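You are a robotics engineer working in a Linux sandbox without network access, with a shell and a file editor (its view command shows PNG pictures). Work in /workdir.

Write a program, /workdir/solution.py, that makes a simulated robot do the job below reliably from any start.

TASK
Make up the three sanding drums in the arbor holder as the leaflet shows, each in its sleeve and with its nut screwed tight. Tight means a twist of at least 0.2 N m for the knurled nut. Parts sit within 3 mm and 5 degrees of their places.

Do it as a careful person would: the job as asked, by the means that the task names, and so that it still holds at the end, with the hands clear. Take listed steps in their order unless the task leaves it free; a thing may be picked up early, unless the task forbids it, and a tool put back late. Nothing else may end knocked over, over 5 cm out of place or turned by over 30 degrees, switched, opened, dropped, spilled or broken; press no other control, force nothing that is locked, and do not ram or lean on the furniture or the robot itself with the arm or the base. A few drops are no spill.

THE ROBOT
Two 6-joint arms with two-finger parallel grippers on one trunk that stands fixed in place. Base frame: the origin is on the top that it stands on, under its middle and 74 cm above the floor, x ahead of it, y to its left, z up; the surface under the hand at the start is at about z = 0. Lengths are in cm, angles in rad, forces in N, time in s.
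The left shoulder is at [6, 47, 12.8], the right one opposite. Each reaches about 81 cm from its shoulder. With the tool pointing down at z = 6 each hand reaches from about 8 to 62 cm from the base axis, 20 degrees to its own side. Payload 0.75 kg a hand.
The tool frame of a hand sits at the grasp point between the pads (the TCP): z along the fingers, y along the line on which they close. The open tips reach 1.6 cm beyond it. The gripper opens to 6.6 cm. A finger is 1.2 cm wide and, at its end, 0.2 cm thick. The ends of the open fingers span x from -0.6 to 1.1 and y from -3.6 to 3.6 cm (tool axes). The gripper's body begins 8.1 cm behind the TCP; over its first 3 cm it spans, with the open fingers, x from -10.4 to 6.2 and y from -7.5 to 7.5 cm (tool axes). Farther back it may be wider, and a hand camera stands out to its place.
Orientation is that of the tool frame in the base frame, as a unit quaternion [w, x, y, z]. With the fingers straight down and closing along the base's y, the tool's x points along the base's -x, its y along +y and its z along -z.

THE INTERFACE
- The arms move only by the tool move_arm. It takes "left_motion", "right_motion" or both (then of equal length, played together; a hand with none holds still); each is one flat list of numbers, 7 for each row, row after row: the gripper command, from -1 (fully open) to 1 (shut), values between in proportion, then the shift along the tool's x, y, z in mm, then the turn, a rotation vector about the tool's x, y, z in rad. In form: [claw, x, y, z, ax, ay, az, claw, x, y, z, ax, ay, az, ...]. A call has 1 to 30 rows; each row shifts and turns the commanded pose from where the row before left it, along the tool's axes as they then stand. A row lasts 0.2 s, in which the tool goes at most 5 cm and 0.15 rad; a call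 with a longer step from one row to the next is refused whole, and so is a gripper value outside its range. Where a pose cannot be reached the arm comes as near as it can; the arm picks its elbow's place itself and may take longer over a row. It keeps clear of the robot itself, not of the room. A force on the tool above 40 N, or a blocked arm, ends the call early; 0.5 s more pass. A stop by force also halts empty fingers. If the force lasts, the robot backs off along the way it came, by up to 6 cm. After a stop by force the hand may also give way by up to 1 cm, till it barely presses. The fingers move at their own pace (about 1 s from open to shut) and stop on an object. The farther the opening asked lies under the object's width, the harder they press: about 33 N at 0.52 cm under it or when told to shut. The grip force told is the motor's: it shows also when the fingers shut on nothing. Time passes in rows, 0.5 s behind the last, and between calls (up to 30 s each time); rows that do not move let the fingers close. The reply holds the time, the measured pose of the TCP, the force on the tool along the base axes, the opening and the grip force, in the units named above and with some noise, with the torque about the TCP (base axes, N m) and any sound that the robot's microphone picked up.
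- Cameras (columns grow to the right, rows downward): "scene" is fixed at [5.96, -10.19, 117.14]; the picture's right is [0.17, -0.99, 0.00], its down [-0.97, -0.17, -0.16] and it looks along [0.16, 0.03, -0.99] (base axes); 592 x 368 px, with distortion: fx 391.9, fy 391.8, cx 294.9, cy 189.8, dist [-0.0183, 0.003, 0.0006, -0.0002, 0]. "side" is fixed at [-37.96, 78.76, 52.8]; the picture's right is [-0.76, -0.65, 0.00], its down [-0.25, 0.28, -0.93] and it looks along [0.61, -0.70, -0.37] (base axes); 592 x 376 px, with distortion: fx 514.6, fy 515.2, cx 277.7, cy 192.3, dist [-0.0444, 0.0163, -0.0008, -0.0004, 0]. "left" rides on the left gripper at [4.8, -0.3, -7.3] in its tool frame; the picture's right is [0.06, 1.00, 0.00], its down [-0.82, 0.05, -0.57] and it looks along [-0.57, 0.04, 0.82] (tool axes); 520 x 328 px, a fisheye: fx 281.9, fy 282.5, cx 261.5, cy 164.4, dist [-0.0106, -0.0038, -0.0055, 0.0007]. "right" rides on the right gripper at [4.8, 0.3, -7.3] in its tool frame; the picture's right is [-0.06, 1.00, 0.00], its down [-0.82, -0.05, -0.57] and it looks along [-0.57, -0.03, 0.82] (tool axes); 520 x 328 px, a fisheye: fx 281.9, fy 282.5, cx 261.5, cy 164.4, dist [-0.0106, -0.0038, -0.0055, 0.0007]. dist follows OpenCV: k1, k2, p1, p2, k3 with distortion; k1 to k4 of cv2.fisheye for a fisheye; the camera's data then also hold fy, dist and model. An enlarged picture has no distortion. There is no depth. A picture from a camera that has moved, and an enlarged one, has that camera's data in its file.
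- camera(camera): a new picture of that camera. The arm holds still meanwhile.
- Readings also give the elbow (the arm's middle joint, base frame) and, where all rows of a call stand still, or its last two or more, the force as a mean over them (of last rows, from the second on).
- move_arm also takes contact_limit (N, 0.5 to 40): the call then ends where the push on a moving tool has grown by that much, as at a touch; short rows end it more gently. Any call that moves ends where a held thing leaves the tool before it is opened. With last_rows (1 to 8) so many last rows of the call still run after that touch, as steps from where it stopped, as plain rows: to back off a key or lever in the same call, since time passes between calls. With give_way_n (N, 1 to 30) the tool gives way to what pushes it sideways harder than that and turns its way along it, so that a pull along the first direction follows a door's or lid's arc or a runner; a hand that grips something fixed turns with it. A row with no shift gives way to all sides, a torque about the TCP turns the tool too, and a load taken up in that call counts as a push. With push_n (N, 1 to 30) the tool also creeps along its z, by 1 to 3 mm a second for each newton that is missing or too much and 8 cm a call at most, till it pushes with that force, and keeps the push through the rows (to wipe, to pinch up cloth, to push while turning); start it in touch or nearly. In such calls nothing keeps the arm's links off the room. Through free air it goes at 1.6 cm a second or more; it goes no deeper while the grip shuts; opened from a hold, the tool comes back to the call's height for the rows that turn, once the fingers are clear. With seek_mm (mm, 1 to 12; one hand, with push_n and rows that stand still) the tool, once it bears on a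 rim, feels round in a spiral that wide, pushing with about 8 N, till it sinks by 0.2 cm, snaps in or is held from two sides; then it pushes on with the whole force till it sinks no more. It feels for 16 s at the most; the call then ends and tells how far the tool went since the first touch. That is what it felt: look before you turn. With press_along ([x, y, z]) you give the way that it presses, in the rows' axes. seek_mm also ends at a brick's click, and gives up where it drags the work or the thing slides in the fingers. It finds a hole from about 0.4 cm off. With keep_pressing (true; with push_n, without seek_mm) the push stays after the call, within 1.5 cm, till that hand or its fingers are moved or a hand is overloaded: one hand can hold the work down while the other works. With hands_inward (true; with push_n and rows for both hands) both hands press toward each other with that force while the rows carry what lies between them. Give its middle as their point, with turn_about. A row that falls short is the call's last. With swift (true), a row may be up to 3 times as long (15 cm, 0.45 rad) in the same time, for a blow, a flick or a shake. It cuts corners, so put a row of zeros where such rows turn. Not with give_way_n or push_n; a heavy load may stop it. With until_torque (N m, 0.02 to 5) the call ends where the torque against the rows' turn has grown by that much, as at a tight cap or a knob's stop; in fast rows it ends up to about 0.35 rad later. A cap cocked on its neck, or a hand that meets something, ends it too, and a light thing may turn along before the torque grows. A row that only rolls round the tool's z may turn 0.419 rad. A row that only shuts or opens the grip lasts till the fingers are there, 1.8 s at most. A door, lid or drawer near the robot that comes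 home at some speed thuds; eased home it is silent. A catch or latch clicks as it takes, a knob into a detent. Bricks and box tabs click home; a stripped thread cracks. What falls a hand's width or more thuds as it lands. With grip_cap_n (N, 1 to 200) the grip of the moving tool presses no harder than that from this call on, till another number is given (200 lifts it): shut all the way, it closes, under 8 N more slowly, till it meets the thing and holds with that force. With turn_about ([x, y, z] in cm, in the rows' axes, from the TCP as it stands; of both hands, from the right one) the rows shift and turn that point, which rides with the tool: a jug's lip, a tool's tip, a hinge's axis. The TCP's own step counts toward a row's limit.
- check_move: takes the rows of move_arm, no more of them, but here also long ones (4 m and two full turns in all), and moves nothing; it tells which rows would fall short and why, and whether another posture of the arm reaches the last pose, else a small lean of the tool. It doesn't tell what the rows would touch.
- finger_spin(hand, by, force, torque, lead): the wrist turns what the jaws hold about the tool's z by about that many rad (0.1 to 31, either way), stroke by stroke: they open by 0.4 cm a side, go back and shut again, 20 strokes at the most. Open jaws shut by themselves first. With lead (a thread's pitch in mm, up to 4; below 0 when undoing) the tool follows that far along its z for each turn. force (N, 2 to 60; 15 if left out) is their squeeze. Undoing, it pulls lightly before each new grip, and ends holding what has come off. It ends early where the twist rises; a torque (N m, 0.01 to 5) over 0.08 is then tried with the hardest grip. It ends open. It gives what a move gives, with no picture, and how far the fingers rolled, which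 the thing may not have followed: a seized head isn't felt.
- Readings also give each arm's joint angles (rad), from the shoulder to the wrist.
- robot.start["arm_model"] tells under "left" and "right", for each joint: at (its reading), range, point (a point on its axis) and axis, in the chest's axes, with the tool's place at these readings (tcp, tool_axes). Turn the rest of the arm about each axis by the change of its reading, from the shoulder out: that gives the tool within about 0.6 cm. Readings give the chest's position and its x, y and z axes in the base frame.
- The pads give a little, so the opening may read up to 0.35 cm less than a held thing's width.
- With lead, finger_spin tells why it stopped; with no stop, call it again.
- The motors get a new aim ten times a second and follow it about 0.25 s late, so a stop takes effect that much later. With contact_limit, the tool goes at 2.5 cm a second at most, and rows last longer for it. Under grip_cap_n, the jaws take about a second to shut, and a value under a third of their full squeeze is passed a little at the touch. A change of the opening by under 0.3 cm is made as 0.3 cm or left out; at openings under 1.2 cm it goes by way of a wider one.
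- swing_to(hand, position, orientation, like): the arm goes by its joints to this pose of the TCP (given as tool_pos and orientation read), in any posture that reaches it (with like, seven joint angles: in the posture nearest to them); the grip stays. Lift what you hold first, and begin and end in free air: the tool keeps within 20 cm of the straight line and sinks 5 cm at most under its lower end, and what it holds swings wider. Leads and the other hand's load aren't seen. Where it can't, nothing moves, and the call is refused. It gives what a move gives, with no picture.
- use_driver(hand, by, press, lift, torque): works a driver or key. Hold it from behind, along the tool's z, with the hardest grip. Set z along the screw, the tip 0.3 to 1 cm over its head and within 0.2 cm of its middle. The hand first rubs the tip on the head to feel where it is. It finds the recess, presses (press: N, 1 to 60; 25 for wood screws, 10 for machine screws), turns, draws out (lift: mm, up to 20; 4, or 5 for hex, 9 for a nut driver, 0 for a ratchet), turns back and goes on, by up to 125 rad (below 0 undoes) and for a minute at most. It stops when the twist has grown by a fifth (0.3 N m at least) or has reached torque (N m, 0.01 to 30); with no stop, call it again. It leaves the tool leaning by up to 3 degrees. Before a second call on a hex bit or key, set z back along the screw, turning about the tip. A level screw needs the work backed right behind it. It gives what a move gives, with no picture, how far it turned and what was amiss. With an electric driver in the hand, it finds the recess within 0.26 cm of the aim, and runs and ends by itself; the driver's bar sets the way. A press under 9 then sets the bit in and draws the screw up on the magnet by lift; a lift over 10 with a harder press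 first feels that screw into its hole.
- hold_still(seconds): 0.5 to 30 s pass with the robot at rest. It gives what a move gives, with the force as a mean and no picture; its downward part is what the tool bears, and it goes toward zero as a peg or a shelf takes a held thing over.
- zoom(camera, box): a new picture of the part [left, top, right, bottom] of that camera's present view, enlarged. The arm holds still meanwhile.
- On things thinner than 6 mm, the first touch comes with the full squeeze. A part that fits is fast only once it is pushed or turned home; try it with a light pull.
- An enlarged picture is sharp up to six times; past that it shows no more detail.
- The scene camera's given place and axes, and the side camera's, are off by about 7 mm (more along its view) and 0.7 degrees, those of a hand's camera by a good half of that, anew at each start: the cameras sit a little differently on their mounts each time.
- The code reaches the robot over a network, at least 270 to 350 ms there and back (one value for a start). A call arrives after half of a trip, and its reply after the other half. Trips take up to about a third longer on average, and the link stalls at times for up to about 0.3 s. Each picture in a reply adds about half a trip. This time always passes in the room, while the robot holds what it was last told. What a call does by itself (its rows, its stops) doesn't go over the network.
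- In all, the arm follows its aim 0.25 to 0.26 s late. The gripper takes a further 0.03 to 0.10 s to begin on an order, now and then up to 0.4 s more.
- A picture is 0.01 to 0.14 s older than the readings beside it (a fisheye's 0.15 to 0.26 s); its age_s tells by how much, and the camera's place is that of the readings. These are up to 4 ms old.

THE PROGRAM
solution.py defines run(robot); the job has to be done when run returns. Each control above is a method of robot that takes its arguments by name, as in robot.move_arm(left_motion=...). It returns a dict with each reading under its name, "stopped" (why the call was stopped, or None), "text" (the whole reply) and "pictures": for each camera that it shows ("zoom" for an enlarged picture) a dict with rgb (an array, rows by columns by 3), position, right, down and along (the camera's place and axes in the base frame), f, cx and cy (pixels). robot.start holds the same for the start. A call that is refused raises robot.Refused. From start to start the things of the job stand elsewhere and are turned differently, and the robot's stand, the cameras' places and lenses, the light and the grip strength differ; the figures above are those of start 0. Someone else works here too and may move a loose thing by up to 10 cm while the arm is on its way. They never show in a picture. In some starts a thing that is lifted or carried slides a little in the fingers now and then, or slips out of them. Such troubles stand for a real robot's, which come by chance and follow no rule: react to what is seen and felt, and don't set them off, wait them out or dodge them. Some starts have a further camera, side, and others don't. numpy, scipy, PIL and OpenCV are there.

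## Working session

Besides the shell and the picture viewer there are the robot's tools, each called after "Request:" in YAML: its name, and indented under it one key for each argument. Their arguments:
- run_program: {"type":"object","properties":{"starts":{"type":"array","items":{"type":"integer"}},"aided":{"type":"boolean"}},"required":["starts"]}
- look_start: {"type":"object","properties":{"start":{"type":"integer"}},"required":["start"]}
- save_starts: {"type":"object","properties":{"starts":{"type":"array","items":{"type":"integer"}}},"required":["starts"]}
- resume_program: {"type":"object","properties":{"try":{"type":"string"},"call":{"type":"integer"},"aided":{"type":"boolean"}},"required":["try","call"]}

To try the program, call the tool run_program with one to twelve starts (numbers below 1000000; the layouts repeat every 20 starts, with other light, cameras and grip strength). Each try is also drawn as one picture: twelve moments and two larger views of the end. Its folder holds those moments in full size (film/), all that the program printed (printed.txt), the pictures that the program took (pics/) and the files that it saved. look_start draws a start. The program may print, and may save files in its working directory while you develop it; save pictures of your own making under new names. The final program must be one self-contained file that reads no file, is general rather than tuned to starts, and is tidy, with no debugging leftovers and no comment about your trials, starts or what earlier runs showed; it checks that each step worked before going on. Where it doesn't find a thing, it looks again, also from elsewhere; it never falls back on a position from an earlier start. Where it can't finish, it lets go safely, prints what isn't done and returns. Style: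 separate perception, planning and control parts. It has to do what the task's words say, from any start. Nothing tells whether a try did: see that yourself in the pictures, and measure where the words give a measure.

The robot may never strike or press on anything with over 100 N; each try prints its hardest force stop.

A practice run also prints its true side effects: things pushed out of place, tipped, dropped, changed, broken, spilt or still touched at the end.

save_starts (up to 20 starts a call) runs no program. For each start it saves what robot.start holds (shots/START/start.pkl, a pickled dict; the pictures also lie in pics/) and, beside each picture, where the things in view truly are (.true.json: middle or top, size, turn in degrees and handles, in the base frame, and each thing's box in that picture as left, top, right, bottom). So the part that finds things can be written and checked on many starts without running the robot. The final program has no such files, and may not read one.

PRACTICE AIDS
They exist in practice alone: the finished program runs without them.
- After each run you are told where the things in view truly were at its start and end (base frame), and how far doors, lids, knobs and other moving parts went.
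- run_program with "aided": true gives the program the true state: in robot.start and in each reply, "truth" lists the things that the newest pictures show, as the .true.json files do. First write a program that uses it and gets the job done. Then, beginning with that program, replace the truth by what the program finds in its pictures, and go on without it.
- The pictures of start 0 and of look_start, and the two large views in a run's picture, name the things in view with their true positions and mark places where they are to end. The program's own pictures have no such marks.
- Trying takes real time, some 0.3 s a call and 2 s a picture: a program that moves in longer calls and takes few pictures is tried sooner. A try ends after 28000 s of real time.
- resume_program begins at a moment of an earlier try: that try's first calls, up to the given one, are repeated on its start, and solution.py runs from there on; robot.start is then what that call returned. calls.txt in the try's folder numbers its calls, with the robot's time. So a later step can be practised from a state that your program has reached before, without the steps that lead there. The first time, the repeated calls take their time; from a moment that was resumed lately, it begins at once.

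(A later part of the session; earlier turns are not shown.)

```bash
cd /workdir; sed -n 1151,1825p solution.py
```

```text
                picture, replace(kinds[shape], pose=Pose(foot))):
            fit = fit_shape([picture], shape, Pose(foot), (0.3, 0.3, 0.1, 1e-3, 1e-3, 1e-4),
                            (0.25, 0.15, 0.1 + shape.roughness))
            sightings.append((certainty(picture, shape, fit, 0.85), shape, fit.pose))
    return sightings


def changed_spots(before, after, bench, step=0.25):
    """Points, 2 cm over the table, at which something unknown has turned up between two sets of tiles."""
    def contrast(picture, colours):
        shades = np.log(picture.colours + 25) - np.log(colours + 25)
        return np.abs(cv2.GaussianBlur(shades - np.median(shades, axis=(0, 1)), (0, 0), 1.2)).max(axis=-1)

    grid = ground_grid(WORK_LOW, WORK_HIGH, step, 2.0)
    new = np.zeros(grid.shape[:2], bool)
    for old, picture in zip(before, after):
        surroundings = cv2.medianBlur(np.uint8(picture.colours), 151).astype(np.float32)
        pixels = picture.project(grid)
        novelty = np.minimum(contrast(picture, old.colours), contrast(picture, surroundings))
        new |= (sample(novelty, pixels) > 0.2) & picture.holds(pixels)
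    known = [(part.shape, part.pose) for part in bench.parts if part.pose] + [(LEAFLET, bench.furniture[LEAFLET])]
    for shape, pose in known + [(ARBOR, slot.pose) for slot in bench.slots]:
        new[new.copy()] = ~shape.hides(pose.inner(after[0].pose.p), pose.inner(grid[new]), 0.5)
    _, labels = cv2.connectedComponents(cv2.dilate(np.uint8(new), np.ones((3, 3))))
    blobs = [grid[new & (labels == label)] for label in range(1, labels.max() + 1)]
    return [blob.mean(axis=0) for blob in blobs if 1.0 < len(blob) * step ** 2 < 90]


def note_standing(sightings, bench):
    """Gives missing parts the free places on the table at which they were seen, the surest first."""
    for sureness, shape, pose in sorted(sightings, key=lambda sighting: -sighting[0]):
        takers = [part for part in bench.missing() if part.shape is shape]
        room = bench.clearance(pose.outer(shape.middle) * (1, 1, 0) + UP * 0.7)
        if sureness > 0.6 and takers and room > shape.radius - 0.6:
            takers[0].pose = pose


def berthed_sightings(picture, bench):
    """(certainty, part, pose) of missing parts that surely are in the rack or on their way into a set."""
    fits = [(part, locate_in_berth(picture, part.shape, berth))
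            for part in bench.missing() for berth in bench.berths(part)]
    sightings = [(certainty(picture, part.shape, fit, 0.7), part, fit.pose) for part, fit in fits]
    return [(sureness, part, pose) for sureness, part, pose in sightings
            if sureness > (0.7 if part.kind == 'arbor' else 0.62) and shows_its_colour(picture, part, pose)]


def loose_sightings(pictures, place, bench):
    """(certainty, part, pose) of each missing part as it best fits several pictures of a place."""
    if len(pictures) < 2:
        return []
    for picture in pictures:
        picture.screens += bench.blocks()
    sightings = []
    for part in {part.shape: part for part in bench.missing()}.values():
        sureness, pose = locate_loose(pictures, part.shape, place, bench.levels(place))
        if any(shows_its_colour(picture, part, pose) for picture in pictures):
            sightings.append((sureness, part, pose))
    return sightings


# ======================================================================================
# Planning: grasps and ways
# ======================================================================================

@dataclass(frozen=True)
class Grip:
    """A way to hold a part."""
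    height: float       # of the grasp point over the part's foot
    pad: tuple          # the grasp point in the tool frame
    pitch: float        # of the tool while the part is upright
    dislike: float = 0.0
    roll: float = 0.0   # about the axis of a lying part, away from what is beside it
    play: float = 0.9   # the room between the part and each open finger

    def tool(self, stance, yaw):
        """The tool's pose that holds a part which has this pose."""
        axes = hand_down(self.roll, self.pitch)
        return turned_to(stance, yaw) @ Pose(UP * self.height - axes @ self.pad, axes)

    def opening(self, part):
        return min(FULL_GAP, grasp_width(part) + 2 * self.play)

    def headroom(self, shape, stance):
        """How far the part's top is over the grasp point."""
        return stance.outer(shape.surface)[:, 2].max() - stance.outer(UP * self.height)[2]


def grasp_width(part):
    return 2 * float(np.interp(0.6 * part.shape.height, part.shape.heights, part.shape.radii))


def ranked_grips(height, pad, pitches, lean=0.0, dislike=0.0, play=0.9):
    return tuple(Grip(height + lean * abs(math.sin(pitch)), pad, pitch, dislike + 0.25 * rank, play=play)
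                 for rank, pitch in enumerate(pitches))


def barrel_grips(height):
    """Grips for a drum or a sleeve: round its upper half, or by its rim where there is little room."""
    return (ranked_grips(height, (0.28, 0, 0.5), (0.2, 0.35, 0.05, 0.5, 0.65, -0.15))
            + ranked_grips(4.3, (0.28, 0, 1.0), (0.05, 0.2, -0.15, 0.4, -0.35), dislike=1.5))


def turning_grips(shape):
    """Grips with the fingertips, at all pitches, for a part that has to be turned over."""
    return [Grip(shape.height / 2, (0.28, 0, 1.3), float(pitch)) for pitch in span(math.pi, math.pi / 60)[1:]]


def cramped_grips(shape):
    """Narrow grips, all along and round a fallen part, for one that lies close to something."""
    shares = (0.4, 0.55, 0.7, 0.85) if shape is ARBOR else (0.3, 0.5, 0.7)
    return [Grip(share * shape.height, (0.28, 0, 1.35), float(pitch), abs(roll), float(roll), 0.4)
            for share in shares for pitch in span(math.pi, math.pi / 10)[1:] for roll in span(0.6, 0.2)]


UPRIGHT_GRIPS = {
    'arbor': ranked_grips(5.9, (0.28, 0, 0.5), (0.35, 0.5, 0.2, 0.65), play=1.0),
    'drum': barrel_grips(3.4),
    'sleeve': barrel_grips(3.2),
    'nut': ranked_grips(0.3, (0.25, 0, 1.6), (0.0, 0.2, 0.4, 0.6, -0.2, -0.4, 0.8, -0.6), 0.55, play=0.8),
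}
SCREWING_GRIP = UPRIGHT_GRIPS['nut'][0]
GRIP_FORCES = {'arbor': 40, 'drum': 10, 'sleeve': 6, 'nut': 20}
YAW_OFFSETS = sorted(span(2.6, 0.26), key=abs)
GRIPPER_BODY = np.concatenate([block_points(*block) for block in GRIPPER_BLOCKS])
FINE_FINGER = np.array([[np.interp(-z, -FINGER[:, 0], column) for column in FINGER.T]
                        for z in np.linspace(FINGER[0, 0], FINGER[-1, 0], 12)])


class Planner:
    """Finds poses and ways for one arm that keep clear of what is on the bench."""

    def __init__(self, calibration, bench):
        self.calibration, self.linkage, self.bench = calibration, calibration.linkage, bench

    @property
    def base(self):
        return self.calibration.foot(self.calibration.values).outer(self.linkage.shoulder * (1, 1, 0))

    def bearing(self, point):
        x, y, _ = point - self.base
        return math.atan2(y, x)

    def joints(self, tool):
        """The joints for a tool pose, or None if it needs an awkward posture."""
        q = self.calibration.joints(tool)
        if q is None:
            return None
        low, high = self.linkage.limits.T
        handy = 0.45 < q[2] < 2.75 and abs(q[3]) < 1.3 and q[4] > 0.4 and q[1] > -0.95
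        return q if handy and np.all((q > low + 0.1) & (q < high - 0.1)) else None

    def room(self, tool, gap, without=(), load=None):
        """The least distance of the hand and its load from anything, beyond a safety margin.

        Within the margin it is the share of the margin that is used up, down to -1 at a touch.
        """
        fingers = np.concatenate([finger_points(gap, side, FINE_FINGER) for side in (-1, 1)])
        local = np.concatenate([fingers, GRIPPER_BODY] + ([] if load is None else [load]))
        margins = np.interp(-local[:, 2], (0, 8), (0.3, 1.2))
        points = tool.outer(local)
        spare = points[:, 2] + 0.22 - margins
        spare = np.maximum(spare, 5 * spare)
        for shape, pose in self.bench.solids(without) + [(ARM_BASE, Pose(self.base))]:
            if shape.distance(pose.inner(tool.p)) < 30:
                spare = np.minimum(spare, shape.distance(pose.inner(points)) - margins)
        return np.where(spare < 0, spare / margins, spare).min()

    def cost(self, tool, rise, gap, without):
        """How awkward it is to come straight down to a pose from this far above; None if it can't be."""
        if tool.R[2, 2] > -0.45:
            return None
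        postures = [self.joints(tool.raised(height)) for height in (0, rise)]
        if any(q is None for q in postures):
            return None
        room = min(self.room(tool.raised(height), gap, without) for height in np.linspace(0, rise, 3))
        if room < -0.55:
            return None
        stretch = max(0.0, 0.9 - postures[1][2]) + max(0.0, postures[0][2] - 2.4)
        return 1.5 * max(0.0, 1.0 - room) + 8 * max(0.0, -room) + 1.5 * stretch + 0.5 * abs(postures[0][3])

    def yaw_offsets(self, stance):
        """The turns from the arm's bearing at which a part can be held; across its axis, if it lies."""
        x, y, z = stance.R[:, 2]
        heading = math.atan2(y, x) - self.bearing(stance.p)
        return YAW_OFFSETS if abs(z) > 0.7 else sorted((wrap(heading), wrap(heading + math.pi)), key=abs)

    def approaches(self, part, stance, grip, rise, without, leeway=0.0):
        """The (cost, yaw) at which the part can be held at a pose, the best first.

        With a leeway, the hand must be free to turn so far to either side.
        """
        found, stance = [], stance.raised(max(0.0, -stance.outer(part.shape.surface)[:, 2].min()))
        for offset in self.yaw_offsets(stance):
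            if found and 0.3 * abs(offset) > min(found)[0] + 0.3:
                break
            yaw = self.bearing(stance.p) + offset
            costs = [self.cost(grip.tool(stance, yaw + turn), rise, grip.opening(part), without)
                     for turn in {-leeway, 0.0, leeway}]
            if None not in costs:
                found.append((np.mean(costs) + 0.3 * abs(offset), yaw))
        return sorted(found)

    def pickups(self, part, grip, stance):
        return self.approaches(part, stance, grip, grip.headroom(part.shape, stance) + 3.0, [part])

    def placings(self, part, grip, berth):
        if not berth.size:
            return self.pickups(part, replace(grip, roll=0.0), berth.pose)
        if part.kind == 'nut' and grip is not SCREWING_GRIP:
            return []
        return self.approaches(part, berth.pose, grip, berth.depth + 1.2,
                               [part, *self.bench.stack(berth.size).values()], 0.55 if part.kind == 'arbor' else 0.0)

    def highest(self, tool, least, most):
        """The tool raised as far as is handy, between two heights."""
        heights = [height for height in np.arange(most, least, -0.5) if self.joints(tool.raised(height)) is not None]
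        return tool.raised(max(heights, default=least))

    def lifted(self, q, height):
        """The joints with the tool at least so high, drawn in as far as that needs."""
        tool = self.calibration.tool(q)
        inward = -rot_z(self.bearing(tool.p))[:, 0]
        for back in range(0, 16, 2):
            raised = self.joints(tool.raised(max(0.0, height - tool.p[2])).shifted(inward * back))
            if raised is not None:
                return raised
        return q

    def folded(self, bearing, reach=27):
        """The joints with the hand high and drawn in, fingers down, at a bearing from the shoulder."""
        place = self.linkage.shoulder + rot_z(bearing) @ (reach, 0, 12)
        return self.linkage.joints(Pose(place, hand_down(bearing)))

    def way(self, start, goal, gap, without=(), load=None):
        """Joint waypoints from start to goal: the lowest way that keeps a good distance, or None."""
        def room(q):
            return self.room(self.calibration.tool(q), gap, without, load)

        def shortfall(waypoints):
            """How much closer to things the way comes than it should; without end if it is unsafe."""
            worst, least = 0.0, math.inf
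            for a, b in zip([start, *waypoints], waypoints):
                for q in np.linspace(a, b, int(np.abs((b - a) * (50, 50, 45, 22, 22, 10)).max() / 1.5) + 2):
                    place, spare = self.calibration.tool(q).p, room(q)
                    wanted = min(2.0, *(r - 0.3 + 0.2 * np.linalg.norm(place - p) for p, r in ends))
                    worst, least = max(worst, wanted - spare), min(least, spare)
            return worst if least > min(-0.3, *(r - 0.4 for _, r in ends)) else math.inf

        ends = [(self.calibration.tool(q).p, room(q)) for q in (start, goal)]
        levels = (16, 19, 22) if self.bench.missing() else (10, 13, 16, 19, 22)
        ways = [[self.lifted(start, z), self.lifted(goal, z), goal] for z in levels]
        detours = [[self.folded(start[0]), self.folded(goal[0])]]
        detours += [[self.folded((start[0] + goal[0]) / 2 + turn, reach)]
                    for turn in (0, 0.3, -0.3, 0.6, -0.6) for reach in (27, 36, 45)]
        ways += [[self.lifted(start, z), *detour, self.lifted(goal, z), goal] for z in (20, 14) for detour in detours]
        shortfalls = []
        for waypoints in ways:
            shortfalls.append(shortfall(waypoints))
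            if shortfalls[-1] <= 0:
                break
        return ways[int(np.argmin(shortfalls))] if min(shortfalls) < math.inf else None

    def viewpoint(self, target, yaw, pitch, distance):
        """The tool's pose that has the target in the clear part of its camera's view."""
        axes = hand_down(yaw, pitch)
        return Pose(target - axes @ (self.calibration.mount.p + distance * np.array([-0.34, 0, 0.94])), axes)

    def lookouts(self, target, count):
        """Postures that show a place from well above: the steepest first, then from sides far apart."""
        views, chosen = [], []
        for offset, pitch, distance in itertools.product(span(1.4, 0.35), (-0.3, 0.0, 0.3), (22, 26)):
            tool = self.viewpoint(target, self.bearing(target) + offset, pitch, distance)
            q, eye = self.joints(tool), tool.outer(self.calibration.mount.p)
            if q is not None and self.room(tool, FULL_GAP) > 2.5:
                hidden = self.bench.clearance(np.linspace(target, eye, 30)[3:]).min() < 0.5
                views.append((unit(eye - target), 0.05 * abs(offset) + 0.5 * hidden, q))

        def merit(view):
            sight, flaw, _ = view
            return min((np.linalg.norm(sight - other[0]) for other in chosen), default=sight[2]) - flaw

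        while views and len(chosen) < count:
            chosen.append(max(views, key=merit))
        return [q for _, _, q in chosen]

    def calibration_views(self):
        """Postures that show the holder from many sides, the plainest first."""
        views = []
        for offset, pitch, y, distance in itertools.product((0, 0.6, -0.6, 1.3, -1.3), (0.2, -0.15, 0.55),
< truncated lines 290-360 >
...gs(planners, part, stance, grips), berth)

    errand = direct(part.pose)
    if part.kind == 'arbor' or (errand and errand.cost < 3.0):
        return errand
    spots = [Berth(Pose(spot)) for spot in free_spots(bench, part)]
    return cheapest((errand, relay(planners, part, takings(planners, part, part.pose, grips), spots, direct)))


def righting_errand(planners, bench, part):
    """The next carry of a fallen part: to stand it up, or first to lay it where that can be done."""
    grips, spots = turning_grips(part.shape), free_spots(bench, part)[:60:4]
    upright = bench.free_slots(part) if part.kind == 'arbor' else [Berth(Pose(spot)) for spot in spots]
    lying = [Berth(flat_pose(*spot, k * math.pi / 4) @ part.shape.lying()) for spot in spots for k in range(8)]

    def stand_up(stance):
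        ways = takings(planners, part, stance, grips)
        return cheapest(errand_to(planners, part, ways, berth) for berth in upright)

    def lay_down(stance):
        return relay(planners, part, takings(planners, part, stance, grips), lying, stand_up)

    def bring_out(stance):
        ways = sorted(takings(planners, part, stance, cramped_grips(part.shape)), key=lambda way: way[0])[:30]
        inverted = [Berth(Pose(spot) @ part.shape.resting(math.pi)) for spot in spots if part.kind != 'arbor']
        return cheapest(errand_to(planners, part, ways, berth) for berth in lying[:16] + inverted[:2])

    return stand_up(part.pose) or lay_down(part.pose) or bring_out(part.pose)


def choose_errand(planners, bench, kind):
    """The next carry of this kind of part: the easiest for the set that is hardest to serve; fallen parts last."""
    loose = [part for part in bench.parts if part.kind == kind and not part.fitted]
    options = [cheapest(fitting_errand(planners, bench, part, size)
                        for part in loose if part.size in ('', size) and not part.fallen)
               for size in bench.lacking(kind)]
    errand = (max(filter(None, options), key=lambda errand: (bool(errand.berth.size), errand.cost), default=None)
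              or cheapest(righting_errand(planners, bench, part) for part in loose if part.fallen))
    if errand is None:
        raise Impasse(f'the arms have no way to take the {loose[0]}')
    return errand


def search_order(bench, places):
    """Places to look at, 2 cm over the table: the nearest to where a part was lost first, none twice."""
    lost = np.array([place for part in bench.missing() for place in part.last_places] or [bench.mast.p])
    targets = []
    for place in sorted(places, key=lambda place: np.linalg.norm((lost - place)[:, :2], axis=1).min()):
        target = np.array([*place[:2], 2.0])
        if (bench.furniture[LEAFLET].inner(target)[0] < 4
                and all(np.linalg.norm(target - other) > 2 for other in targets)):
            targets.append(target)
    return targets


def likely_places(bench, changes):
    """Where the missing parts will be: where the table has changed, where they last were, or in a berth."""
    last = [place for part in bench.missing() for place in part.last_places]
    berths = [berth.pose.p for part in bench.missing() if part.last_places for berth in bench.berths(part)]
    return search_order(bench, changes)[:5] + search_order(bench, last + berths)


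def all_places(bench):
    return search_order(bench, [np.array([x, y, 0.0]) for x in range(2, 60, 11) for y in range(-48, 49, 12)])


# ======================================================================================
# Control: one arm
# ======================================================================================

def droop(q):
    """How far the command lies from joints that stand at rest under the arm's weight."""
    return np.array([0, -0.017 - 0.017 * q[1], -0.006, 0, -0.004, 0])


def friction(q):
    """How much farther the command must lead each joint to keep it moving."""
    return np.array([0.005, 0.0098 + 0.008 * q[1], 0.009, 0.003, 0.003, 0.006])


def command_for(q, way=0.0):
    """The command that brings the joints to q when they come this way."""
    return q + droop(q) + friction(q) * np.tanh(way / 0.01)


class Hand:
    """Drives one arm.  'q' holds its joints as read, 'aim' as commanded."""

    def __init__(self, robot, side, bench):
        self.robot, self.side, self.bench = robot, side, bench
        self.linkage = Linkage(robot.start, side)
        self.lens = Picture(robot.start['pictures'][side])
        self.note(robot.start)
        mount = self.linkage.tool(self.q).inverse() @ self.lens.given
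        self.calibration = Calibration(self.linkage, mount)
        self.planner = Planner(self.calibration, bench)
        self.aim, self.adrift, self.claw = command_for(self.q), True, -1.0
        self.home = self.planner.folded(0.55 * np.sign(self.linkage.shoulder[1]))
        self.load, self.hold = None, None

    def note(self, reply):
        self.angles = reply[f'{self.side}_joint angles']
        self.q = self.linkage.read(self.angles, reply[f'{self.side}_tool_pos'])
        self.force = np.array(reply[f'{self.side}_contact_force'])
        self.twist = reply[f'{self.side}_wrist_torque'][2]
        self.gap = reply[f'{self.side}_finger_gap']
        self.stopped = reply['stopped'] or ('fell short' if 'out of reach' in reply['text'] else '')

    @property
    def pose(self):
        return self.calibration.tool(self.q)

    def rows_to(self, start, end, pace):
        """Rows along the straight way between two sets of joint angles."""
        count = 1
        while True:
            poses = [self.linkage.tool(start + (end - start) * k / count) for k in range(count + 1)]
            steps = np.array([a.step_to(b) for a, b in zip(poses, poses[1:])])
            excess = max(np.linalg.norm(steps[:, :3], axis=1).max() / pace,
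                         np.linalg.norm(steps[:, 3:], axis=1).max() / 0.13)
            if excess <= 1:
                return [[self.claw, *(step[:3] * 10), *step[3:]] for step in steps]
            count = max(count + 1, int(count * excess))

    def send(self, rows, **options):
        """Plays rows; False if they were stopped or fell short."""
        for first in range(0, len(rows), 30):
            motion = {f'{self.side}_motion': np.ravel(rows[first:first + 30]).tolist()}
            self.note(self.robot.move_arm(**motion, **options))
            if self.stopped:
                self.aim, self.adrift = command_for(self.q), True
                return False
        return True

    def drive(self, aims, pace=3.5):
        """Commands the joints through the aims, at a pace in cm per row."""
        rows = []
        for aim in aims:
            rows += self.rows_to(self.aim, aim, pace)
            self.aim = aim
        return self.send(rows)

    def go(self, aims, pace):
        """Drives through aims that must be reached."""
        if not self.drive(aims, pace):
            raise Trouble(f'the {self.side} arm {self.stopped}')

    def anchor(self):
        """Makes sure, in free air, that the robot's commanded pose is the one kept here."""
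        tool = self.linkage.tool(self.aim)
        quaternion = np.roll(Rotation.from_matrix(tool.R).as_quat(), 1)
        try:
            self.note(self.robot.swing_to(hand=self.side, position=tool.p.tolist(),
                                          orientation=quaternion.tolist(), like=list(self.angles)))
            self.adrift = bool(self.stopped)
        except self.robot.Refused:
            self.adrift = True

    def fold(self):
        """Draws the hand in from where it starts and swings it out of the way."""
        self.drive([command_for(self.planner.folded(self.q[0])), command_for(self.home)])
        self.anchor()

    def travel_by_joints(self, goal, without=()):
        load = self.load and self.hold.outer(self.load.shape.surface)
        waypoints = self.planner.way(self.q, goal, self.gap, [self.load, *without], load)
        if waypoints is None:
            raise Trouble(f'no clear way for the {self.side} arm')
        if self.adrift:
            self.anchor()
        aims = [command_for(b, 0.7 * (b - a)) for a, b in zip([self.q, *waypoints], waypoints)]
        self.go(aims, 2.5 if self.load else 4.0)

    def travel(self, tool, without=()):
        self.travel_by_joints(self.joints(tool), without)

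    def park(self):
        if np.abs(self.q - self.home).max() > 0.1:
            self.travel_by_joints(self.home)
            self.anchor()

    def joints(self, tool):
        q = self.calibration.joints(tool)
        if q is None:
            raise Trouble(f'a pose is beyond the {self.side} arm')
        return q

    def slack(self, way, share=1.0):
        """The command's lead over the joints at rest, with the friction taken up for a move this way."""
        slack, sign = self.aim - command_for(self.q), np.sign(way)
        lacking = np.maximum(0.0, share * friction(self.q) - sign * slack)
        return slack + sign * lacking * np.clip(np.abs(way) / 0.002 - 0.5, 0, 1)

    def glide(self, end, pace=1.0):
        """Moves straight to a pose, with all joints breaking loose together."""
        start = self.pose
        count = int(np.linalg.norm(end.p - start.p) / 1.5) + 1
        path = [self.q] + [self.joints(start.towards(end, (k + 1) / count)) for k in range(count)]
        slack = self.slack(path[1] - path[0])
        self.go([command_for(q) + slack for q in path], pace)

    def rise(self, height):
        """Goes straight up by this height, or as far as the arm reaches."""
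        for step in np.arange(height, 0, -0.5):
            if self.calibration.joints(self.pose.raised(step + 1.0)) is not None:
                return self.glide(self.pose.raised(step))

    def withdraw(self):
        """Lets go and comes up out of the work."""
        if np.abs(self.q - self.home).max() > 0.1:
            self.relax()
            if self.claw == 1:
                self.set_fingers(self.gap + 1.8)
            self.load = self.hold = None
            self.rise(13.5 - self.pose.p[2])
            self.anchor()

    def nudge(self, way, pace=0.5):
        """Moves the joints by a little."""
        self.go([command_for(self.q + way) + self.slack(way, 0.7)], pace)

    def lean(self, shift):
        """Presses on what the hand holds, by aiming so far beyond where it is."""
        self.nudge(self.joints(self.pose.shifted(shift)) - self.q)

    def roll(self, angle):
        """Turns the last joint alone."""
        count = int(abs(angle) / 0.4) + 1
        self.aim = self.aim + np.eye(6)[5] * angle
        self.send([[self.claw, 0, 0, 0, 0, 0, angle / count]] * count)

    def relax(self):
        """Takes back the command to where the arm stands."""
        self.drive([command_for(self.q)], 0.5)

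    def miss(self, tool, tip):
        """How far a point of the tool is from where a pose would put it."""
        return self.pose.outer(tip) - tool.outer(tip)

    def settle(self, tool, tip, across, along=0.2, rounds=10):
        """Corrects the command until the tip is within these distances, across and along the vertical."""
        for _ in range(rounds):
            miss = self.miss(tool, tip)
            if np.linalg.norm(miss[:2]) < across and abs(miss[2]) < along:
                break
            error = self.joints(tool) - self.q
            self.nudge(error - np.clip(0.3 * error, -0.003, 0.003), 1.0)
        if np.linalg.norm(self.miss(tool, tip)) > along + 0.5:
            raise Trouble(f'the {self.side} hand does not get to its place')

    def set_fingers(self, gap):
        self.claw = 1 - 2 * min(gap, FULL_GAP) / FULL_GAP
        self.send([[self.claw, 0, 0, 0, 0, 0, 0]])

    def shut(self, force=200):
        self.claw = 1.0
        self.send([[self.claw, 0, 0, 0, 0, 0, 0]] * 3, grip_cap_n=force)

    def develop(self, shot, without):
        """A picture of the hand's camera, with its true pose and what blocks its view."""
        picture = Picture(shot)
        picture.joints = self.calibration.joints_of(picture, self.q)
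        picture.tool = self.calibration.tool(picture.joints)
        picture.pose = self.calibration.camera(picture.joints)
        picture.screens = [(Hull(finger_points(self.gap, side, FINGER[:4])), picture.tool) for side in (-1, 1)]
        for part in self.bench.parts:
            pose = picture.tool @ self.hold if part is self.load else part.pose
            if pose and part not in without and np.linalg.norm(pose.p - picture.pose.p) < 40:
                picture.screens.append((part.shape, pose))
        return picture

    def glance(self, without=()):
        return self.develop(self.robot.camera(camera=self.side)['pictures'][self.side], without)

    def look(self, points, margin, without=()):
        """An enlarged picture of some points and a margin (cm) round them."""
        self.lens.pose = self.calibration.camera(self.q)
        box = self.lens.box_round(points, margin * self.lens.scale_at(points).max())
        return self.develop(self.robot.zoom(camera=self.side, box=box)['pictures']['zoom'], without)

    def look_at(self, part, margin, pose=None):
        return self.look((pose or part.pose).outer(part.shape.surface), margin, [part])

    def look_round(self, place, reach, height):
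        """An enlarged picture of the table within reach of a place, and up to a height over it."""
        return self.look(place + block_points((-reach, -reach, -place[2]), (reach, reach, height), 8), 1.0)

    def sight_holder(self):
        """Improves the calibration by one more view of the holder."""
        picture, holder = self.glance(), self.bench.holder
        spread = self.calibration.spread_of(picture.joints, holder) + np.diag([0.03] * 3 + [0.002] * 3) ** 2
        doubt = math.sqrt(np.trace(spread[:3, :3]) + 100 * np.trace(spread[3:, 3:]))
        reaches = [r for r in (3, 2, 1.2, 0.7, 0.4, 0.2) if r < 3 * doubt] + [0.15, 0.05, 0.05]
        fit = fit_shape([picture], HOLDER, holder, spread, reaches)
        if fit.found > 40 and fit.support > 0.5:
            self.calibration.add_view(picture.joints, holder, fit)

    def calibrate(self):
        """Views the holder from the postures about which least is known."""
        views = self.planner.calibration_views()

        def doubt(q):
            spread = self.calibration.spread_of(q, self.bench.holder)
            return np.linalg.slogdet(spread + np.diag([0.02] * 3 + [0.001] * 3) ** 2)[1]

        while views and len(self.calibration.views) < 10:
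            order = [doubt(q) for q in views] if self.calibration.views else [0]
            view = views.pop(int(np.argmax(order)))
            if self.planner.way(self.q, view, self.gap):
                self.travel_by_joints(view)
                self.sight_holder()
        if len(self.calibration.views) < 6:
            raise Trouble(f'the {self.side} camera does not make out the holder')


# ======================================================================================
```

Request:
run_program:
  starts: [119,120,121,122,123,124,125,126,127,128,129,130]

```text
start 119: the program ran to its end; ended at 1836 s after 1178 calls; force stops 0; side effects: none; picture: runs/046_start119/film.png
truly, at the start (base frame, cm): arbor middle [25.5, 22.0, 5.0], turned -90.0 degrees; small rubber drum middle [22.2, 36.3, 2.7], turned 158.0 degrees; small sanding sleeve middle [32.3, -16.9, 2.5], turned -45.0 degrees; arbor middle [25.5, 16.5, 5.0], turned -73.0 degrees; medium rubber drum middle [43.0, 24.7, 2.7], turned -8.0 degrees; medium sanding sleeve middle [15.5, -20.9, 2.5], turned 113.0 degrees; arbor middle [25.5, 11.0, 5.0], turned -56.0 degrees; large rubber drum middle [38.8, 47.5, 2.7], turned 139.0 degrees; large sanding sleeve middle [44.3, -3.0, 2.5], turned 180.0 degrees; knurled nut middle [30.8, -35.1, 0.7], turned -82.0 degrees; knurled nut middle [25.4, -4.4, 0.7], turned -80.0 degrees; knurled nut middle [40.6, -24.1, 0.7], turned -127.0 degrees; leaflet middle [60.7, 4.4, 13.3], turned -96.0 degrees
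truly, at the end (base frame, cm): arbor middle [37.6, -5.5, 5.4], turned -97.0 degrees; small rubber drum middle [37.6, 13.5, 6.1], turned 1.0 degrees; small sanding sleeve middle [37.6, 13.5, 6.2], turned -38.0 degrees; arbor middle [37.6, 13.5, 5.4], turned -96.0 degrees; medium rubber drum middle [37.6, 4.0, 6.1], turned -99.0 degrees; medium sanding sleeve middle [37.7, 3.9, 6.2], turned 35.0 degrees; arbor middle [37.6, 4.0, 5.4], turned -94.0 degrees; large rubber drum middle [37.6, -5.5, 6.2], turned 70.0 degrees; large sanding sleeve middle [37.6, -5.5, 6.2], turned -141.0 degrees; knurled nut middle [37.6, -5.5, 9.5], turned -59.0 degrees; knurled nut middle [37.6, 13.5, 9.5], turned -88.0 degrees; knurled nut middle [37.6, 4.0, 9.5], turned -136.0 degrees; locker door middle [32.0, -86.2, 3.7], turned -93.0 degrees; locker door middle [13.0, -86.2, 3.7], turned -88.0 degrees
The three sanding drums are made up.

start 120: the program ran to its end; ended at 2043 s after 1350 calls; force stops 0; side effects: none; picture: runs/046_start120/film.png
truly, at the start (base frame, cm): arbor middle [10.5, 12.0, 5.0], turned -90.0 degrees; small rubber drum middle [25.3, 27.2, 2.7], turned 121.0 degrees; small sanding sleeve middle [31.2, -18.9, 2.5], turned 125.0 degrees; arbor middle [10.5, 6.5, 5.0], turned -73.0 degrees; medium rubber drum middle [31.8, 15.5, 2.7], turned -100.0 degrees; medium sanding sleeve middle [25.6, -42.7, 2.5], turned -9.0 degrees; arbor middle [10.5, 1.0, 5.0], turned -56.0 degrees; large rubber drum middle [32.5, 2.4, 2.7], turned 78.0 degrees; large sanding sleeve middle [0.7, -31.4, 2.5], turned 122.0 degrees; knurled nut middle [3.7, 14.9, 0.7], turned -139.0 degrees; knurled nut middle [36.1, -12.2, 0.7], turned 58.0 degrees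; knurled nut middle [19.0, -26.4, 0.7], turned 21.0 degrees
truly, at the end (base frame, cm): arbor middle [22.6, -15.5, 5.4], turned -97.0 degrees; small rubber drum middle [22.6, 3.5, 6.2], turned 88.0 degrees; small sanding sleeve middle [22.6, 3.4, 6.2], turned 73.0 degrees; arbor middle [22.6, 3.5, 5.4], turned -36.0 degrees; medium rubber drum middle [22.6, -6.0, 6.2], turned -124.0 degrees; medium sanding sleeve middle [22.6, -6.0, 6.2], turned 49.0 degrees; arbor middle [22.6, -6.0, 5.4], turned 30.0 degrees; large rubber drum middle [22.6, -15.5, 6.1], turned 40.0 degrees; large sanding sleeve middle [22.7, -15.6, 6.2], turned -142.0 degrees; knurled nut middle [22.6, 3.5, 9.5], turned -151.0 degrees; knurled nut middle [22.6, -6.0, 9.5], turned -12.0 degrees; knurled nut middle [22.6, -15.5, 9.5], turned 44.0 degrees; locker door middle [17.0, -96.2, 3.7], turned -93.0 degrees
The three sanding drums are made up.

start 121: the program ran to its end; ended at 2852 s after 1951 calls; force stops 0; side effects: none; picture: runs/046_start121/film.png
truly, at the start (base frame, cm): arbor middle [25.5, 17.0, 5.0], turned -90.0 degrees; small rubber drum middle [55.0, 28.5, 2.7], turned -80.0 degrees; small sanding sleeve middle [11.8, -21.3, 2.5], turned 37.0 degrees; arbor middle [25.5, 11.5, 5.0], turned -73.0 degrees; medium rubber drum middle [40.4, 26.4, 2.7], turned 144.0 degrees; medium sanding sleeve middle [51.0, -4.7, 2.5], turned -12.0 degrees; arbor middle [25.5, 6.0, 5.0], turned -56.0 degrees; large rubber drum middle [11.5, 10.8, 2.7], turned 90.0 degrees; large sanding sleeve middle [24.3, -7.1, 2.5], turned -40.0 degrees; knurled nut middle [34.1, 25.0, 0.7], turned 107.0 degrees; knurled nut middle [32.0, -18.9, 0.7], turned -166.0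 degrees; knurled nut middle [25.9, -24.4, 0.7], turned 162.0 degrees; leaflet middle [65.9, -0.8, 13.3], turned -91.0 degrees
truly, at the end (base frame, cm): arbor middle [37.6, 8.5, 5.4], turned -91.0 degrees; small rubber drum middle [37.6, 8.5, 6.1], turned -114.0 degrees; small sanding sleeve middle [37.5, 8.5, 6.2], turned 8.0 degrees; arbor middle [37.6, -1.0, 5.4], turned -30.0 degrees; medium rubber drum middle [37.6, -1.0, 6.2], turned 128.0 degrees; medium sanding sleeve middle [37.6, -1.0, 6.2], turned 3.0 degrees; arbor middle [37.6, -10.5, 5.4], turned -94.0 degrees; large rubber drum middle [37.6, -10.5, 6.1], turned 52.0 degrees; large sanding sleeve middle [37.6, -10.6, 6.2], turned -62.0 degrees; knurled nut middle [37.6, 8.5, 9.5], turned 84.0 degrees; knurled nut middle [37.6, -1.0, 9.5], turned 157.0 degrees; knurled nut middle [37.6, -10.5, 9.5], turned 18.0 degrees; locker door middle [32.0, -91.2, 3.7], turned -93.0 degrees; locker door middle [13.0, -91.2, 3.7], turned -88.0 degrees
Mishap: the right arm stopped in row 8 (right hand): the held thing left the tool; the commanded pose is now the measured one.
The three sanding drums are made up.

start 122: the program ran to its end; ended at 1931 s after 1242 calls; force stops 0; side effects: none; picture: runs/046_start122/film.png
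truly, at the start (base frame, cm): arbor middle [15.5, 12.0, 5.0], turned -90.0 degrees; small rubber drum middle [33.3, 13.5, 2.7], turned -2.0 degrees; small sanding sleeve middle [24.6, -29.0, 2.5], turned -120.0 degrees; arbor middle [15.5, 6.5, 5.0], turned -73.0 degrees; medium rubber drum middle [9.7, -7.7, 2.7], turned 91.0 degrees; medium sanding sleeve middle [2.4, -24.4, 2.5], turned -137.0 degrees; arbor middle [15.5, 1.0, 5.0], turned -56.0 degrees; large rubber drum middle [29.0, 20.5, 2.7], turned -39.0 degrees; large sanding sleeve middle [37.7, -17.5, 2.5], turned -156.0 degrees; knurled nut middle [40.8, -3.8, 0.7], turned -115.0 degrees; knurled nut middle [33.0, -24.8, 0.7], turned -144.0 degrees; knurled nut middle [19.4, -7.6, 0.7], turned 42.0 degrees; leaflet middle [54.5, -10.5, 13.3], turned -90.0 degrees
truly, at the end (base frame, cm): arbor middle [27.6, 3.5, 5.4], turned -156.0 degrees; small rubber drum middle [27.6, 3.6, 6.1], turned -82.0 degrees; small sanding sleeve middle [27.6, 3.6, 6.2], turned -169.0 degrees; arbor middle [27.6, -6.0, 5.4], turned -153.0 degrees; medium rubber drum middle [27.6, -6.0, 6.1], turned -128.0 degrees; medium sanding sleeve middle [27.6, -6.0, 6.2], turned 178.0 degrees; arbor middle [27.6, -15.5, 5.4], turned -90.0 degrees; large rubber drum middle [27.6, -15.5, 6.1], turned -2.0 degrees; large sanding sleeve middle [27.6, -15.4, 6.2], turned -176.0 degrees; knurled nut middle [27.6, -15.5, 9.5], turned 150.0 degrees; knurled nut middle [27.6, 3.5, 9.5], turned 123.0 degrees; knurled nut middle [27.6, -6.0, 9.5], turned -58.0 degrees; locker door middle [22.0, -96.2, 3.7], turned -93.0 degrees
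Mishap: the medium drum is not where it was.
The three sanding drums are made up.

start 123: the program ran to its end; ended at 1550 s after 975 calls; force stops 0; side effects: none; picture: runs/046_start123/film.png
truly, at the start (base frame, cm): arbor middle [10.5, 12.0, 5.0], turned -90.0 degrees; small rubber drum middle [34.8, 13.9, 2.7], turned -172.0 degrees; small sanding sleeve middle [30.7, -11.4, 2.5], turned -8.0 degrees; arbor middle [10.5, 6.5, 5.0], turned -73.0 degrees; medium rubber drum middle [32.8, -0.4, 2.7], turned 108.0 degrees; medium sanding sleeve middle [7.8, -20.2, 2.5], turned -4.0 degrees; arbor middle [10.5, 1.0, 5.0], turned -56.0 degrees; large rubber drum middle [22.1, 22.8, 2.7], turned -167.0 degrees; large sanding sleeve middle [22.1, -28.5, 2.5], turned -10.0 degrees; knurled nut middle [26.0, 15.5, 0.7], turned -146.0 degrees; knurled nut middle [9.1, -8.7, 0.7], turned 54.0 degrees; knurled nut middle [33.5, -22.9, 0.7], turned 95.0 degrees; leaflet middle [49.7, -5.7, 13.3], turned -95.0 degrees
truly, at the end (base frame, cm): arbor middle [22.6, -15.5, 5.4], turned -96.0 degrees; small rubber drum middle [22.6, 3.5, 6.2], turned 160.0 degrees; small sanding sleeve middle [22.6, 3.5, 6.2], turned -106.0 degrees; arbor middle [22.6, 3.5, 5.4], turned -37.0 degrees; medium rubber drum middle [22.7, -6.0, 6.2], turned 86.0 degrees; medium sanding sleeve middle [22.7, -6.0, 6.2], turned -32.0 degrees; arbor middle [22.6, -6.0, 5.4], turned 24.0 degrees; large rubber drum middle [22.6, -15.5, 6.2], turned 107.0 degrees; large sanding sleeve middle [22.6, -15.4, 6.2], turned -4.0 degrees; knurled nut middle [22.6, -6.0, 9.5], turned -167.0 degrees; knurled nut middle [22.6, 3.5, 9.5], turned 65.0 degrees; knurled nut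 middle [22.6, -15.5, 9.5], turned 96.0 degrees; locker door middle [17.0, -96.2, 3.7], turned -93.0 degrees
The three sanding drums are made up.

start 124: the program ran to its end; ended at 2326 s after 1550 calls; force stops 0; side effects: none; picture: runs/046_start124/film.png
truly, at the start (base frame, cm): arbor middle [25.5, 22.0, 5.0], turned -90.0 degrees; small rubber drum middle [23.8, 36.6, 2.7], turned -50.0 degrees; small sanding sleeve middle [48.9, -4.1, 2.5], turned -2.0 degrees; arbor middle [25.5, 16.5, 5.0], turned -73.0 degrees; medium rubber drum middle [46.7, 4.2, 2.7], turned -170.0 degrees; medium sanding sleeve middle [44.2, -25.9, 2.5], turned -111.0 degrees; arbor middle [25.5, 11.0, 5.0], turned -56.0 degrees; large rubber drum middle [38.7, 33.3, 2.7], turned 20.0 degrees; large sanding sleeve middle [35.6, -27.7, 2.5], turned 173.0 degrees; knurled nut middle [29.2, -27.7, 0.7], turned -163.0 degrees; knurled nut middle [23.1, 3.3, 0.7], turned 97.0 degrees; knurled nut middle [18.7, -13.0, 0.7], turned -55.0 degrees; leaflet middle [64.1, 2.9, 13.3], turned -92.0 degrees
truly, at the end (base frame, cm): arbor middle [37.6, 13.5, 5.4], turned -96.0 degrees; small rubber drum middle [37.6, 13.5, 6.2], turned -76.0 degrees; small sanding sleeve middle [37.6, 13.5, 6.2], turned -4.0 degrees; arbor middle [37.6, 4.0, 5.4], turned -91.0 degrees; medium rubber drum middle [37.6, 4.0, 6.2], turned 164.0 degrees; medium sanding sleeve middle [37.7, 4.1, 6.2], turned -86.0 degrees; arbor middle [37.6, -5.5, 5.4], turned -90.0 degrees; large rubber drum middle [37.6, -5.5, 6.2], turned -17.0 degrees; large sanding sleeve middle [37.7, -5.5, 6.2], turned -168.0 degrees; knurled nut middle [37.6, 13.5, 9.5], turned -95.0 degrees; knurled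 nut middle [37.6, 4.0, 9.5], turned -116.0 degrees; knurled nut middle [37.6, -5.5, 9.5], turned -71.0 degrees; locker door middle [32.0, -86.2, 3.7], turned -93.0 degrees; locker door middle [13.0, -86.2, 3.7], turned -88.0 degrees
Mishap: the nut is not where it was.
The three sanding drums are made up.

start 125: the program ran to its end; ended at 1732 s after 1129 calls; force stops 0; side effects: none; picture: runs/046_start125/film.png
truly, at the start (base frame, cm): arbor middle [10.5, 22.0, 5.0], turned -90.0 degrees; small rubber drum middle [9.9, 30.8, 2.7], turned -27.0 degrees; small sanding sleeve middle [33.1, -4.3, 2.5], turned 14.0 degrees; arbor middle [10.5, 16.5, 5.0], turned -73.0 degrees; medium rubber drum middle [30.4, 25.0, 2.7], turned -164.0 degrees; medium sanding sleeve middle [7.3, -8.3, 2.5], turned -84.0 degrees; arbor middle [10.5, 11.0, 5.0], turned -56.0 degrees; large rubber drum middle [34.9, 12.6, 2.7], turned -67.0 degrees; large sanding sleeve middle [11.6, 0.8, 2.5], turned 143.0 degrees; knurled nut middle [16.4, 27.5, 0.7], turned -37.0 degrees; knurled nut middle [27.5, -14.5, 0.7], turned -32.0 degrees; knurled nut middle [25.3, -23.8, 0.7], turned 42.0 degrees; leaflet middle [51.0, -3.7, 13.3], turned -89.0 degrees
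truly, at the end (base frame, cm): arbor middle [22.6, 13.5, 5.4], turned -148.0 degrees; small rubber drum middle [22.6, 13.5, 6.1], turned 132.0 degrees; small sanding sleeve middle [22.7, 13.5, 6.2], turned -34.0 degrees; arbor middle [22.6, 4.0, 5.4], turned -35.0 degrees; medium rubber drum middle [22.6, 4.0, 6.1], turned 160.0 degrees; medium sanding sleeve middle [22.6, 3.9, 6.2], turned -110.0 degrees; arbor middle [22.6, -5.5, 5.4], turned -35.0 degrees; large rubber drum middle [22.6, -5.5, 6.1], turned -71.0 degrees; large sanding sleeve middle [22.5, -5.5, 6.2], turned 77.0 degrees; knurled nut middle [22.6, 13.5, 9.5], turned -106.0 degrees; knurled nut middle [22.6, -5.5, 9.5], turned -62.0 degrees; knurled nut middle [22.6, 4.0, 9.5], turned 48.0 degrees; locker door middle [17.0, -86.2, 3.7], turned -93.0 degrees; stile middle [33.0, -95.9, 0.9], turned 2.0 degrees; locker door middle [-2.0, -86.2, 3.7], turned -88.0 degrees
Mishap: the arbor has slid in the fingers.
Mishap: the large sleeve is not where it was.
The three sanding drums are made up.

start 126: the program ran to its end; ended at 1816 s after 1193 calls; force stops 0; side effects: none; picture: runs/046_start126/film.png
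truly, at the start (base frame, cm): arbor middle [15.5, 22.0, 5.0], turned -90.0 degrees; small rubber drum middle [33.8, 24.9, 2.7], turned -153.0 degrees; small sanding sleeve middle [6.1, 7.3, 2.5], turned -178.0 degrees; arbor middle [15.5, 16.5, 5.0], turned -73.0 degrees; medium rubber drum middle [33.0, 34.9, 2.7], turned -95.0 degrees; medium sanding sleeve middle [35.2, 0.4, 2.5], turned 33.0 degrees; arbor middle [15.5, 11.0, 5.0], turned -56.0 degrees; large rubber drum middle [23.6, 26.1, 2.7], turned 89.0 degrees; large sanding sleeve middle [12.6, -27.0, 2.5], turned 71.0 degrees; knurled nut middle [31.2, -18.9, 0.7], turned -60.0 degrees; knurled nut middle [17.9, 1.4, 0.7], turned 103.0 degrees; knurled nut middle [27.0, -28.0, 0.7], turned 19.0 degrees; leaflet middle [51.8, 2.1, 13.3], turned -89.0 degrees
truly, at the end (base frame, cm): arbor middle [27.6, 13.5, 5.4], turned -90.0 degrees; small rubber drum middle [27.6, 13.6, 6.1], turned -169.0 degrees; small sanding sleeve middle [27.7, 13.6, 6.2], turned -150.0 degrees; arbor middle [27.6, -5.5, 5.4], turned -96.0 degrees; medium rubber drum middle [27.6, 4.0, 6.1], turned -143.0 degrees; medium sanding sleeve middle [27.6, 4.0, 6.2], turned 124.0 degrees; arbor middle [27.6, 4.0, 5.4], turned -92.0 degrees; large rubber drum middle [27.6, -5.5, 6.2], turned 63.0 degrees; large sanding sleeve middle [27.7, -5.6, 6.2], turned 54.0 degrees; knurled nut middle [27.6, 4.0, 9.5], turned -53.0 degrees; knurled nut middle [27.6, 13.5, 9.5], turned -129.0 degrees; knurled nut middle [27.6, -5.5, 9.5], turned 34.0 degrees; locker door middle [22.0, -86.2, 3.7], turned -93.0 degrees; locker door middle [3.0, -86.2, 3.7], turned -88.0 degrees
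The three sanding drums are made up.

start 127: the program ran to its end; ended at 1705 s after 1145 calls; force stops 0; side effects: none; picture: runs/046_start127/film.png
truly, at the start (base frame, cm): arbor middle [15.5, 12.0, 5.0], turned -90.0 degrees; small rubber drum middle [34.0, 12.8, 2.7], turned -78.0 degrees; small sanding sleeve middle [35.2, -31.4, 2.5], turned 167.0 degrees; arbor middle [15.5, 6.5, 5.0], turned -73.0 degrees; medium rubber drum middle [45.5, 25.1, 2.7], turned -43.0 degrees; medium sanding sleeve middle [26.3, -29.9, 2.5], turned 51.0 degrees; arbor middle [15.5, 1.0, 5.0], turned -56.0 degrees; large rubber drum middle [43.2, 13.0, 2.7], turned -76.0 degrees; large sanding sleeve middle [16.8, -32.8, 2.5], turned 176.0 degrees; knurled nut middle [15.2, -6.7, 0.7], turned -120.0 degrees; knurled nut middle [37.0, 1.9, 0.7], turned -3.0 degrees; knurled nut middle [22.6, -44.3, 0.7], turned 34.0 degrees; leaflet middle [53.4, -16.7, 13.3], turned -83.0 degrees
truly, at the end (base frame, cm): arbor middle [27.6, -6.0, 5.4], turned 148.0 degrees; small rubber drum middle [27.6, 3.5, 6.2], turned -105.0 degrees; small sanding sleeve middle [27.6, 3.6, 6.2], turned -170.0 degrees; arbor middle [27.6, 3.5, 5.4], turned -98.0 degrees; medium rubber drum middle [27.6, -6.1, 6.1], turned -148.0 degrees; medium sanding sleeve middle [27.6, -6.0, 6.2], turned 9.0 degrees; arbor middle [27.6, -15.5, 5.4], turned -92.0 degrees; large rubber drum middle [27.6, -15.5, 6.1], turned -66.0 degrees; large sanding sleeve middle [27.6, -15.5, 6.2], turned 37.0 degrees; knurled nut middle [27.6, 3.5, 9.5], turned -119.0 degrees; knurled nut middle [27.6, -15.5, 9.5], turned -3.0 degrees; knurled nut middle [27.6, -6.0, 9.5], turned 17.0 degrees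; locker door middle [22.0, -96.2, 3.7], turned -93.0 degrees
The three sanding drums are made up.

start 128: the program ran to its end; ended at 1962 s after 1316 calls; force stops 0; side effects: none; picture: runs/046_start128/film.png
truly, at the start (base frame, cm): arbor middle [25.5, 22.0, 5.0], turned -90.0 degrees; small rubber drum middle [44.8, 22.4, 2.7], turned -55.0 degrees; small sanding sleeve middle [25.9, -10.5, 2.5], turned 34.0 degrees; arbor middle [25.5, 16.5, 5.0], turned -73.0 degrees; medium rubber drum middle [30.4, 28.7, 2.7], turned 170.0 degrees; medium sanding sleeve middle [48.5, -22.3, 2.5], turned -151.0 degrees; arbor middle [25.5, 11.0, 5.0], turned -56.0 degrees; large rubber drum middle [25.0, 42.2, 2.7], turned -44.0 degrees; large sanding sleeve middle [46.7, -41.4, 2.5], turned 141.0 degrees; knurled nut middle [32.7, -23.4, 0.7], turned -87.0 degrees; knurled nut middle [47.7, 13.2, 0.7], turned 80.0 degrees; knurled nut middle [50.8, -30.6, 0.7], turned 11.0 degrees; leaflet middle [64.7, 2.6, 13.3], turned -93.0 degrees
truly, at the end (base frame, cm): arbor middle [37.6, -5.5, 5.4], turned -90.0 degrees; small rubber drum middle [37.6, 13.6, 6.2], turned -66.0 degrees; small sanding sleeve middle [37.5, 13.6, 6.2], turned 52.0 degrees; arbor middle [37.6, 13.5, 5.4], turned -90.0 degrees; medium rubber drum middle [37.6, 4.0, 6.1], turned 144.0 degrees; medium sanding sleeve middle [37.6, 4.0, 6.2], turned -134.0 degrees; arbor middle [37.6, 4.0, 5.4], turned -33.0 degrees; large rubber drum middle [37.6, -5.5, 6.1], turned 40.0 degrees; large sanding sleeve middle [37.6, -5.5, 6.2], turned 169.0 degrees; knurled nut middle [37.6, 13.5, 9.5], turned -22.0 degrees; knurled nut middle [37.6, 4.0, 9.5], turned 51.0 degrees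; knurled nut middle [37.6, -5.5, 9.5], turned 37.0 degrees; locker door middle [32.0, -86.2, 3.7], turned -93.0 degrees; locker door middle [13.0, -86.2, 3.7], turned -88.0 degrees
The three sanding drums are made up.

start 129: the program ran to its end; ended at 1918 s after 1268 calls; force stops 0; side effects: none; picture: runs/046_start129/film.png
truly, at the start (base frame, cm): arbor middle [20.5, 27.0, 5.0], turned -90.0 degrees; small rubber drum middle [42.5, 32.6, 2.7], turned 113.0 degrees; small sanding sleeve middle [27.3, -13.0, 2.5], turned 18.0 degrees; arbor middle [20.5, 21.5, 5.0], turned -73.0 degrees; medium rubber drum middle [25.6, 39.3, 2.7], turned 72.0 degrees; medium sanding sleeve middle [33.3, -31.7, 2.5], turned -51.0 degrees; arbor middle [20.5, 16.0, 5.0], turned -56.0 degrees; large rubber drum middle [44.4, 6.5, 2.7], turned 151.0 degrees; large sanding sleeve middle [36.1, -18.8, 2.5], turned 154.0 degrees; knurled nut middle [24.2, -22.3, 0.7], turned 41.0 degrees; knurled nut middle [16.0, -12.1, 0.7], turned -99.0 degrees; knurled nut middle [20.2, 9.8, 0.7], turned 16.0 degrees; leaflet middle [60.4, 7.3, 13.3], turned -87.0 degrees
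truly, at the end (base frame, cm): arbor middle [32.6, 18.5, 5.4], turned 87.0 degrees; small rubber drum middle [32.6, 18.5, 6.1], turned 63.0 degrees; small sanding sleeve middle [32.6, 18.6, 6.2], turned -150.0 degrees; arbor middle [32.6, 9.0, 5.4], turned 144.0 degrees; medium rubber drum middle [32.6, 9.0, 6.1], turned -153.0 degrees; medium sanding sleeve middle [32.6, 9.0, 6.2], turned 147.0 degrees; arbor middle [32.6, -0.5, 5.4], turned -94.0 degrees; large rubber drum middle [32.6, -0.4, 6.1], turned 72.0 degrees; large sanding sleeve middle [32.6, -0.5, 6.2], turned 99.0 degrees; knurled nut middle [32.6, 9.0, 9.5], turned -106.0 degrees; knurled nut middle [32.6, -0.5, 9.5], turned 176.0 degrees; knurled nut middle [32.6, 18.5, 9.5], turned -159.0 degrees; locker door middle [27.0, -81.2, 3.7], turned -93.0 degrees; locker door middle [8.0, -81.2, 3.7], turned -88.0 degrees; stile middle [43.0, -90.9, 0.9], turned 2.0 degrees
The three sanding drums are made up.

start 130: the program ran to its end; ended at 1617 s after 1037 calls; force stops 0; side effects: none; picture: runs/046_start130/film.png
truly, at the start (base frame, cm): arbor middle [15.5, 12.0, 5.0], turned -90.0 degrees; small rubber drum middle [40.9, 9.0, 2.7], turned 59.0 degrees; small sanding sleeve middle [0.2, -17.5, 2.5], turned 19.0 degrees; arbor middle [15.5, 6.5, 5.0], turned -73.0 degrees; medium rubber drum middle [33.1, 20.7, 2.7], turned 34.0 degrees; medium sanding sleeve middle [15.7, -36.3, 2.5], turned 43.0 degrees; arbor middle [15.5, 1.0, 5.0], turned -56.0 degrees; large rubber drum middle [38.1, -5.5, 2.7], turned -81.0 degrees; large sanding sleeve middle [29.1, -26.2, 2.5], turned -132.0 degrees; knurled nut middle [38.3, -13.8, 0.7], turned 104.0 degrees; knurled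 nut middle [44.1, -32.7, 0.7], turned 112.0 degrees; knurled nut middle [36.3, -38.2, 0.7], turned 57.0 degrees; leaflet middle [55.8, -6.1, 13.3], turned -90.0 degrees
truly, at the end (base frame, cm): arbor middle [27.6, -6.0, 5.4], turned -95.0 degrees; small rubber drum middle [27.6, 3.5, 6.1], turned 37.0 degrees; small sanding sleeve middle [27.6, 3.5, 6.2], turned -21.0 degrees; arbor middle [27.6, 3.5, 5.4], turned -32.0 degrees; medium rubber drum middle [27.6, -6.0, 6.2], turned 7.0 degrees; medium sanding sleeve middle [27.5, -6.0, 6.2], turned 51.0 degrees; arbor middle [27.6, -15.5, 5.4], turned -94.0 degrees; large rubber drum middle [27.6, -15.5, 6.2], turned -59.0 degrees; large sanding sleeve middle [27.5, -15.4, 6.2], turned -124.0 degrees; knurled nut middle [27.6, 3.5, 9.5], turned 110.0 degrees; knurled nut middle [27.6, -6.0, 9.5], turned 180.0 degrees; knurled nut middle [27.6, -15.5, 9.5], turned 91.0 degrees; locker door middle [22.0, -96.2, 3.7], turned -93.0 degrees
The three sanding drums are made up.
```

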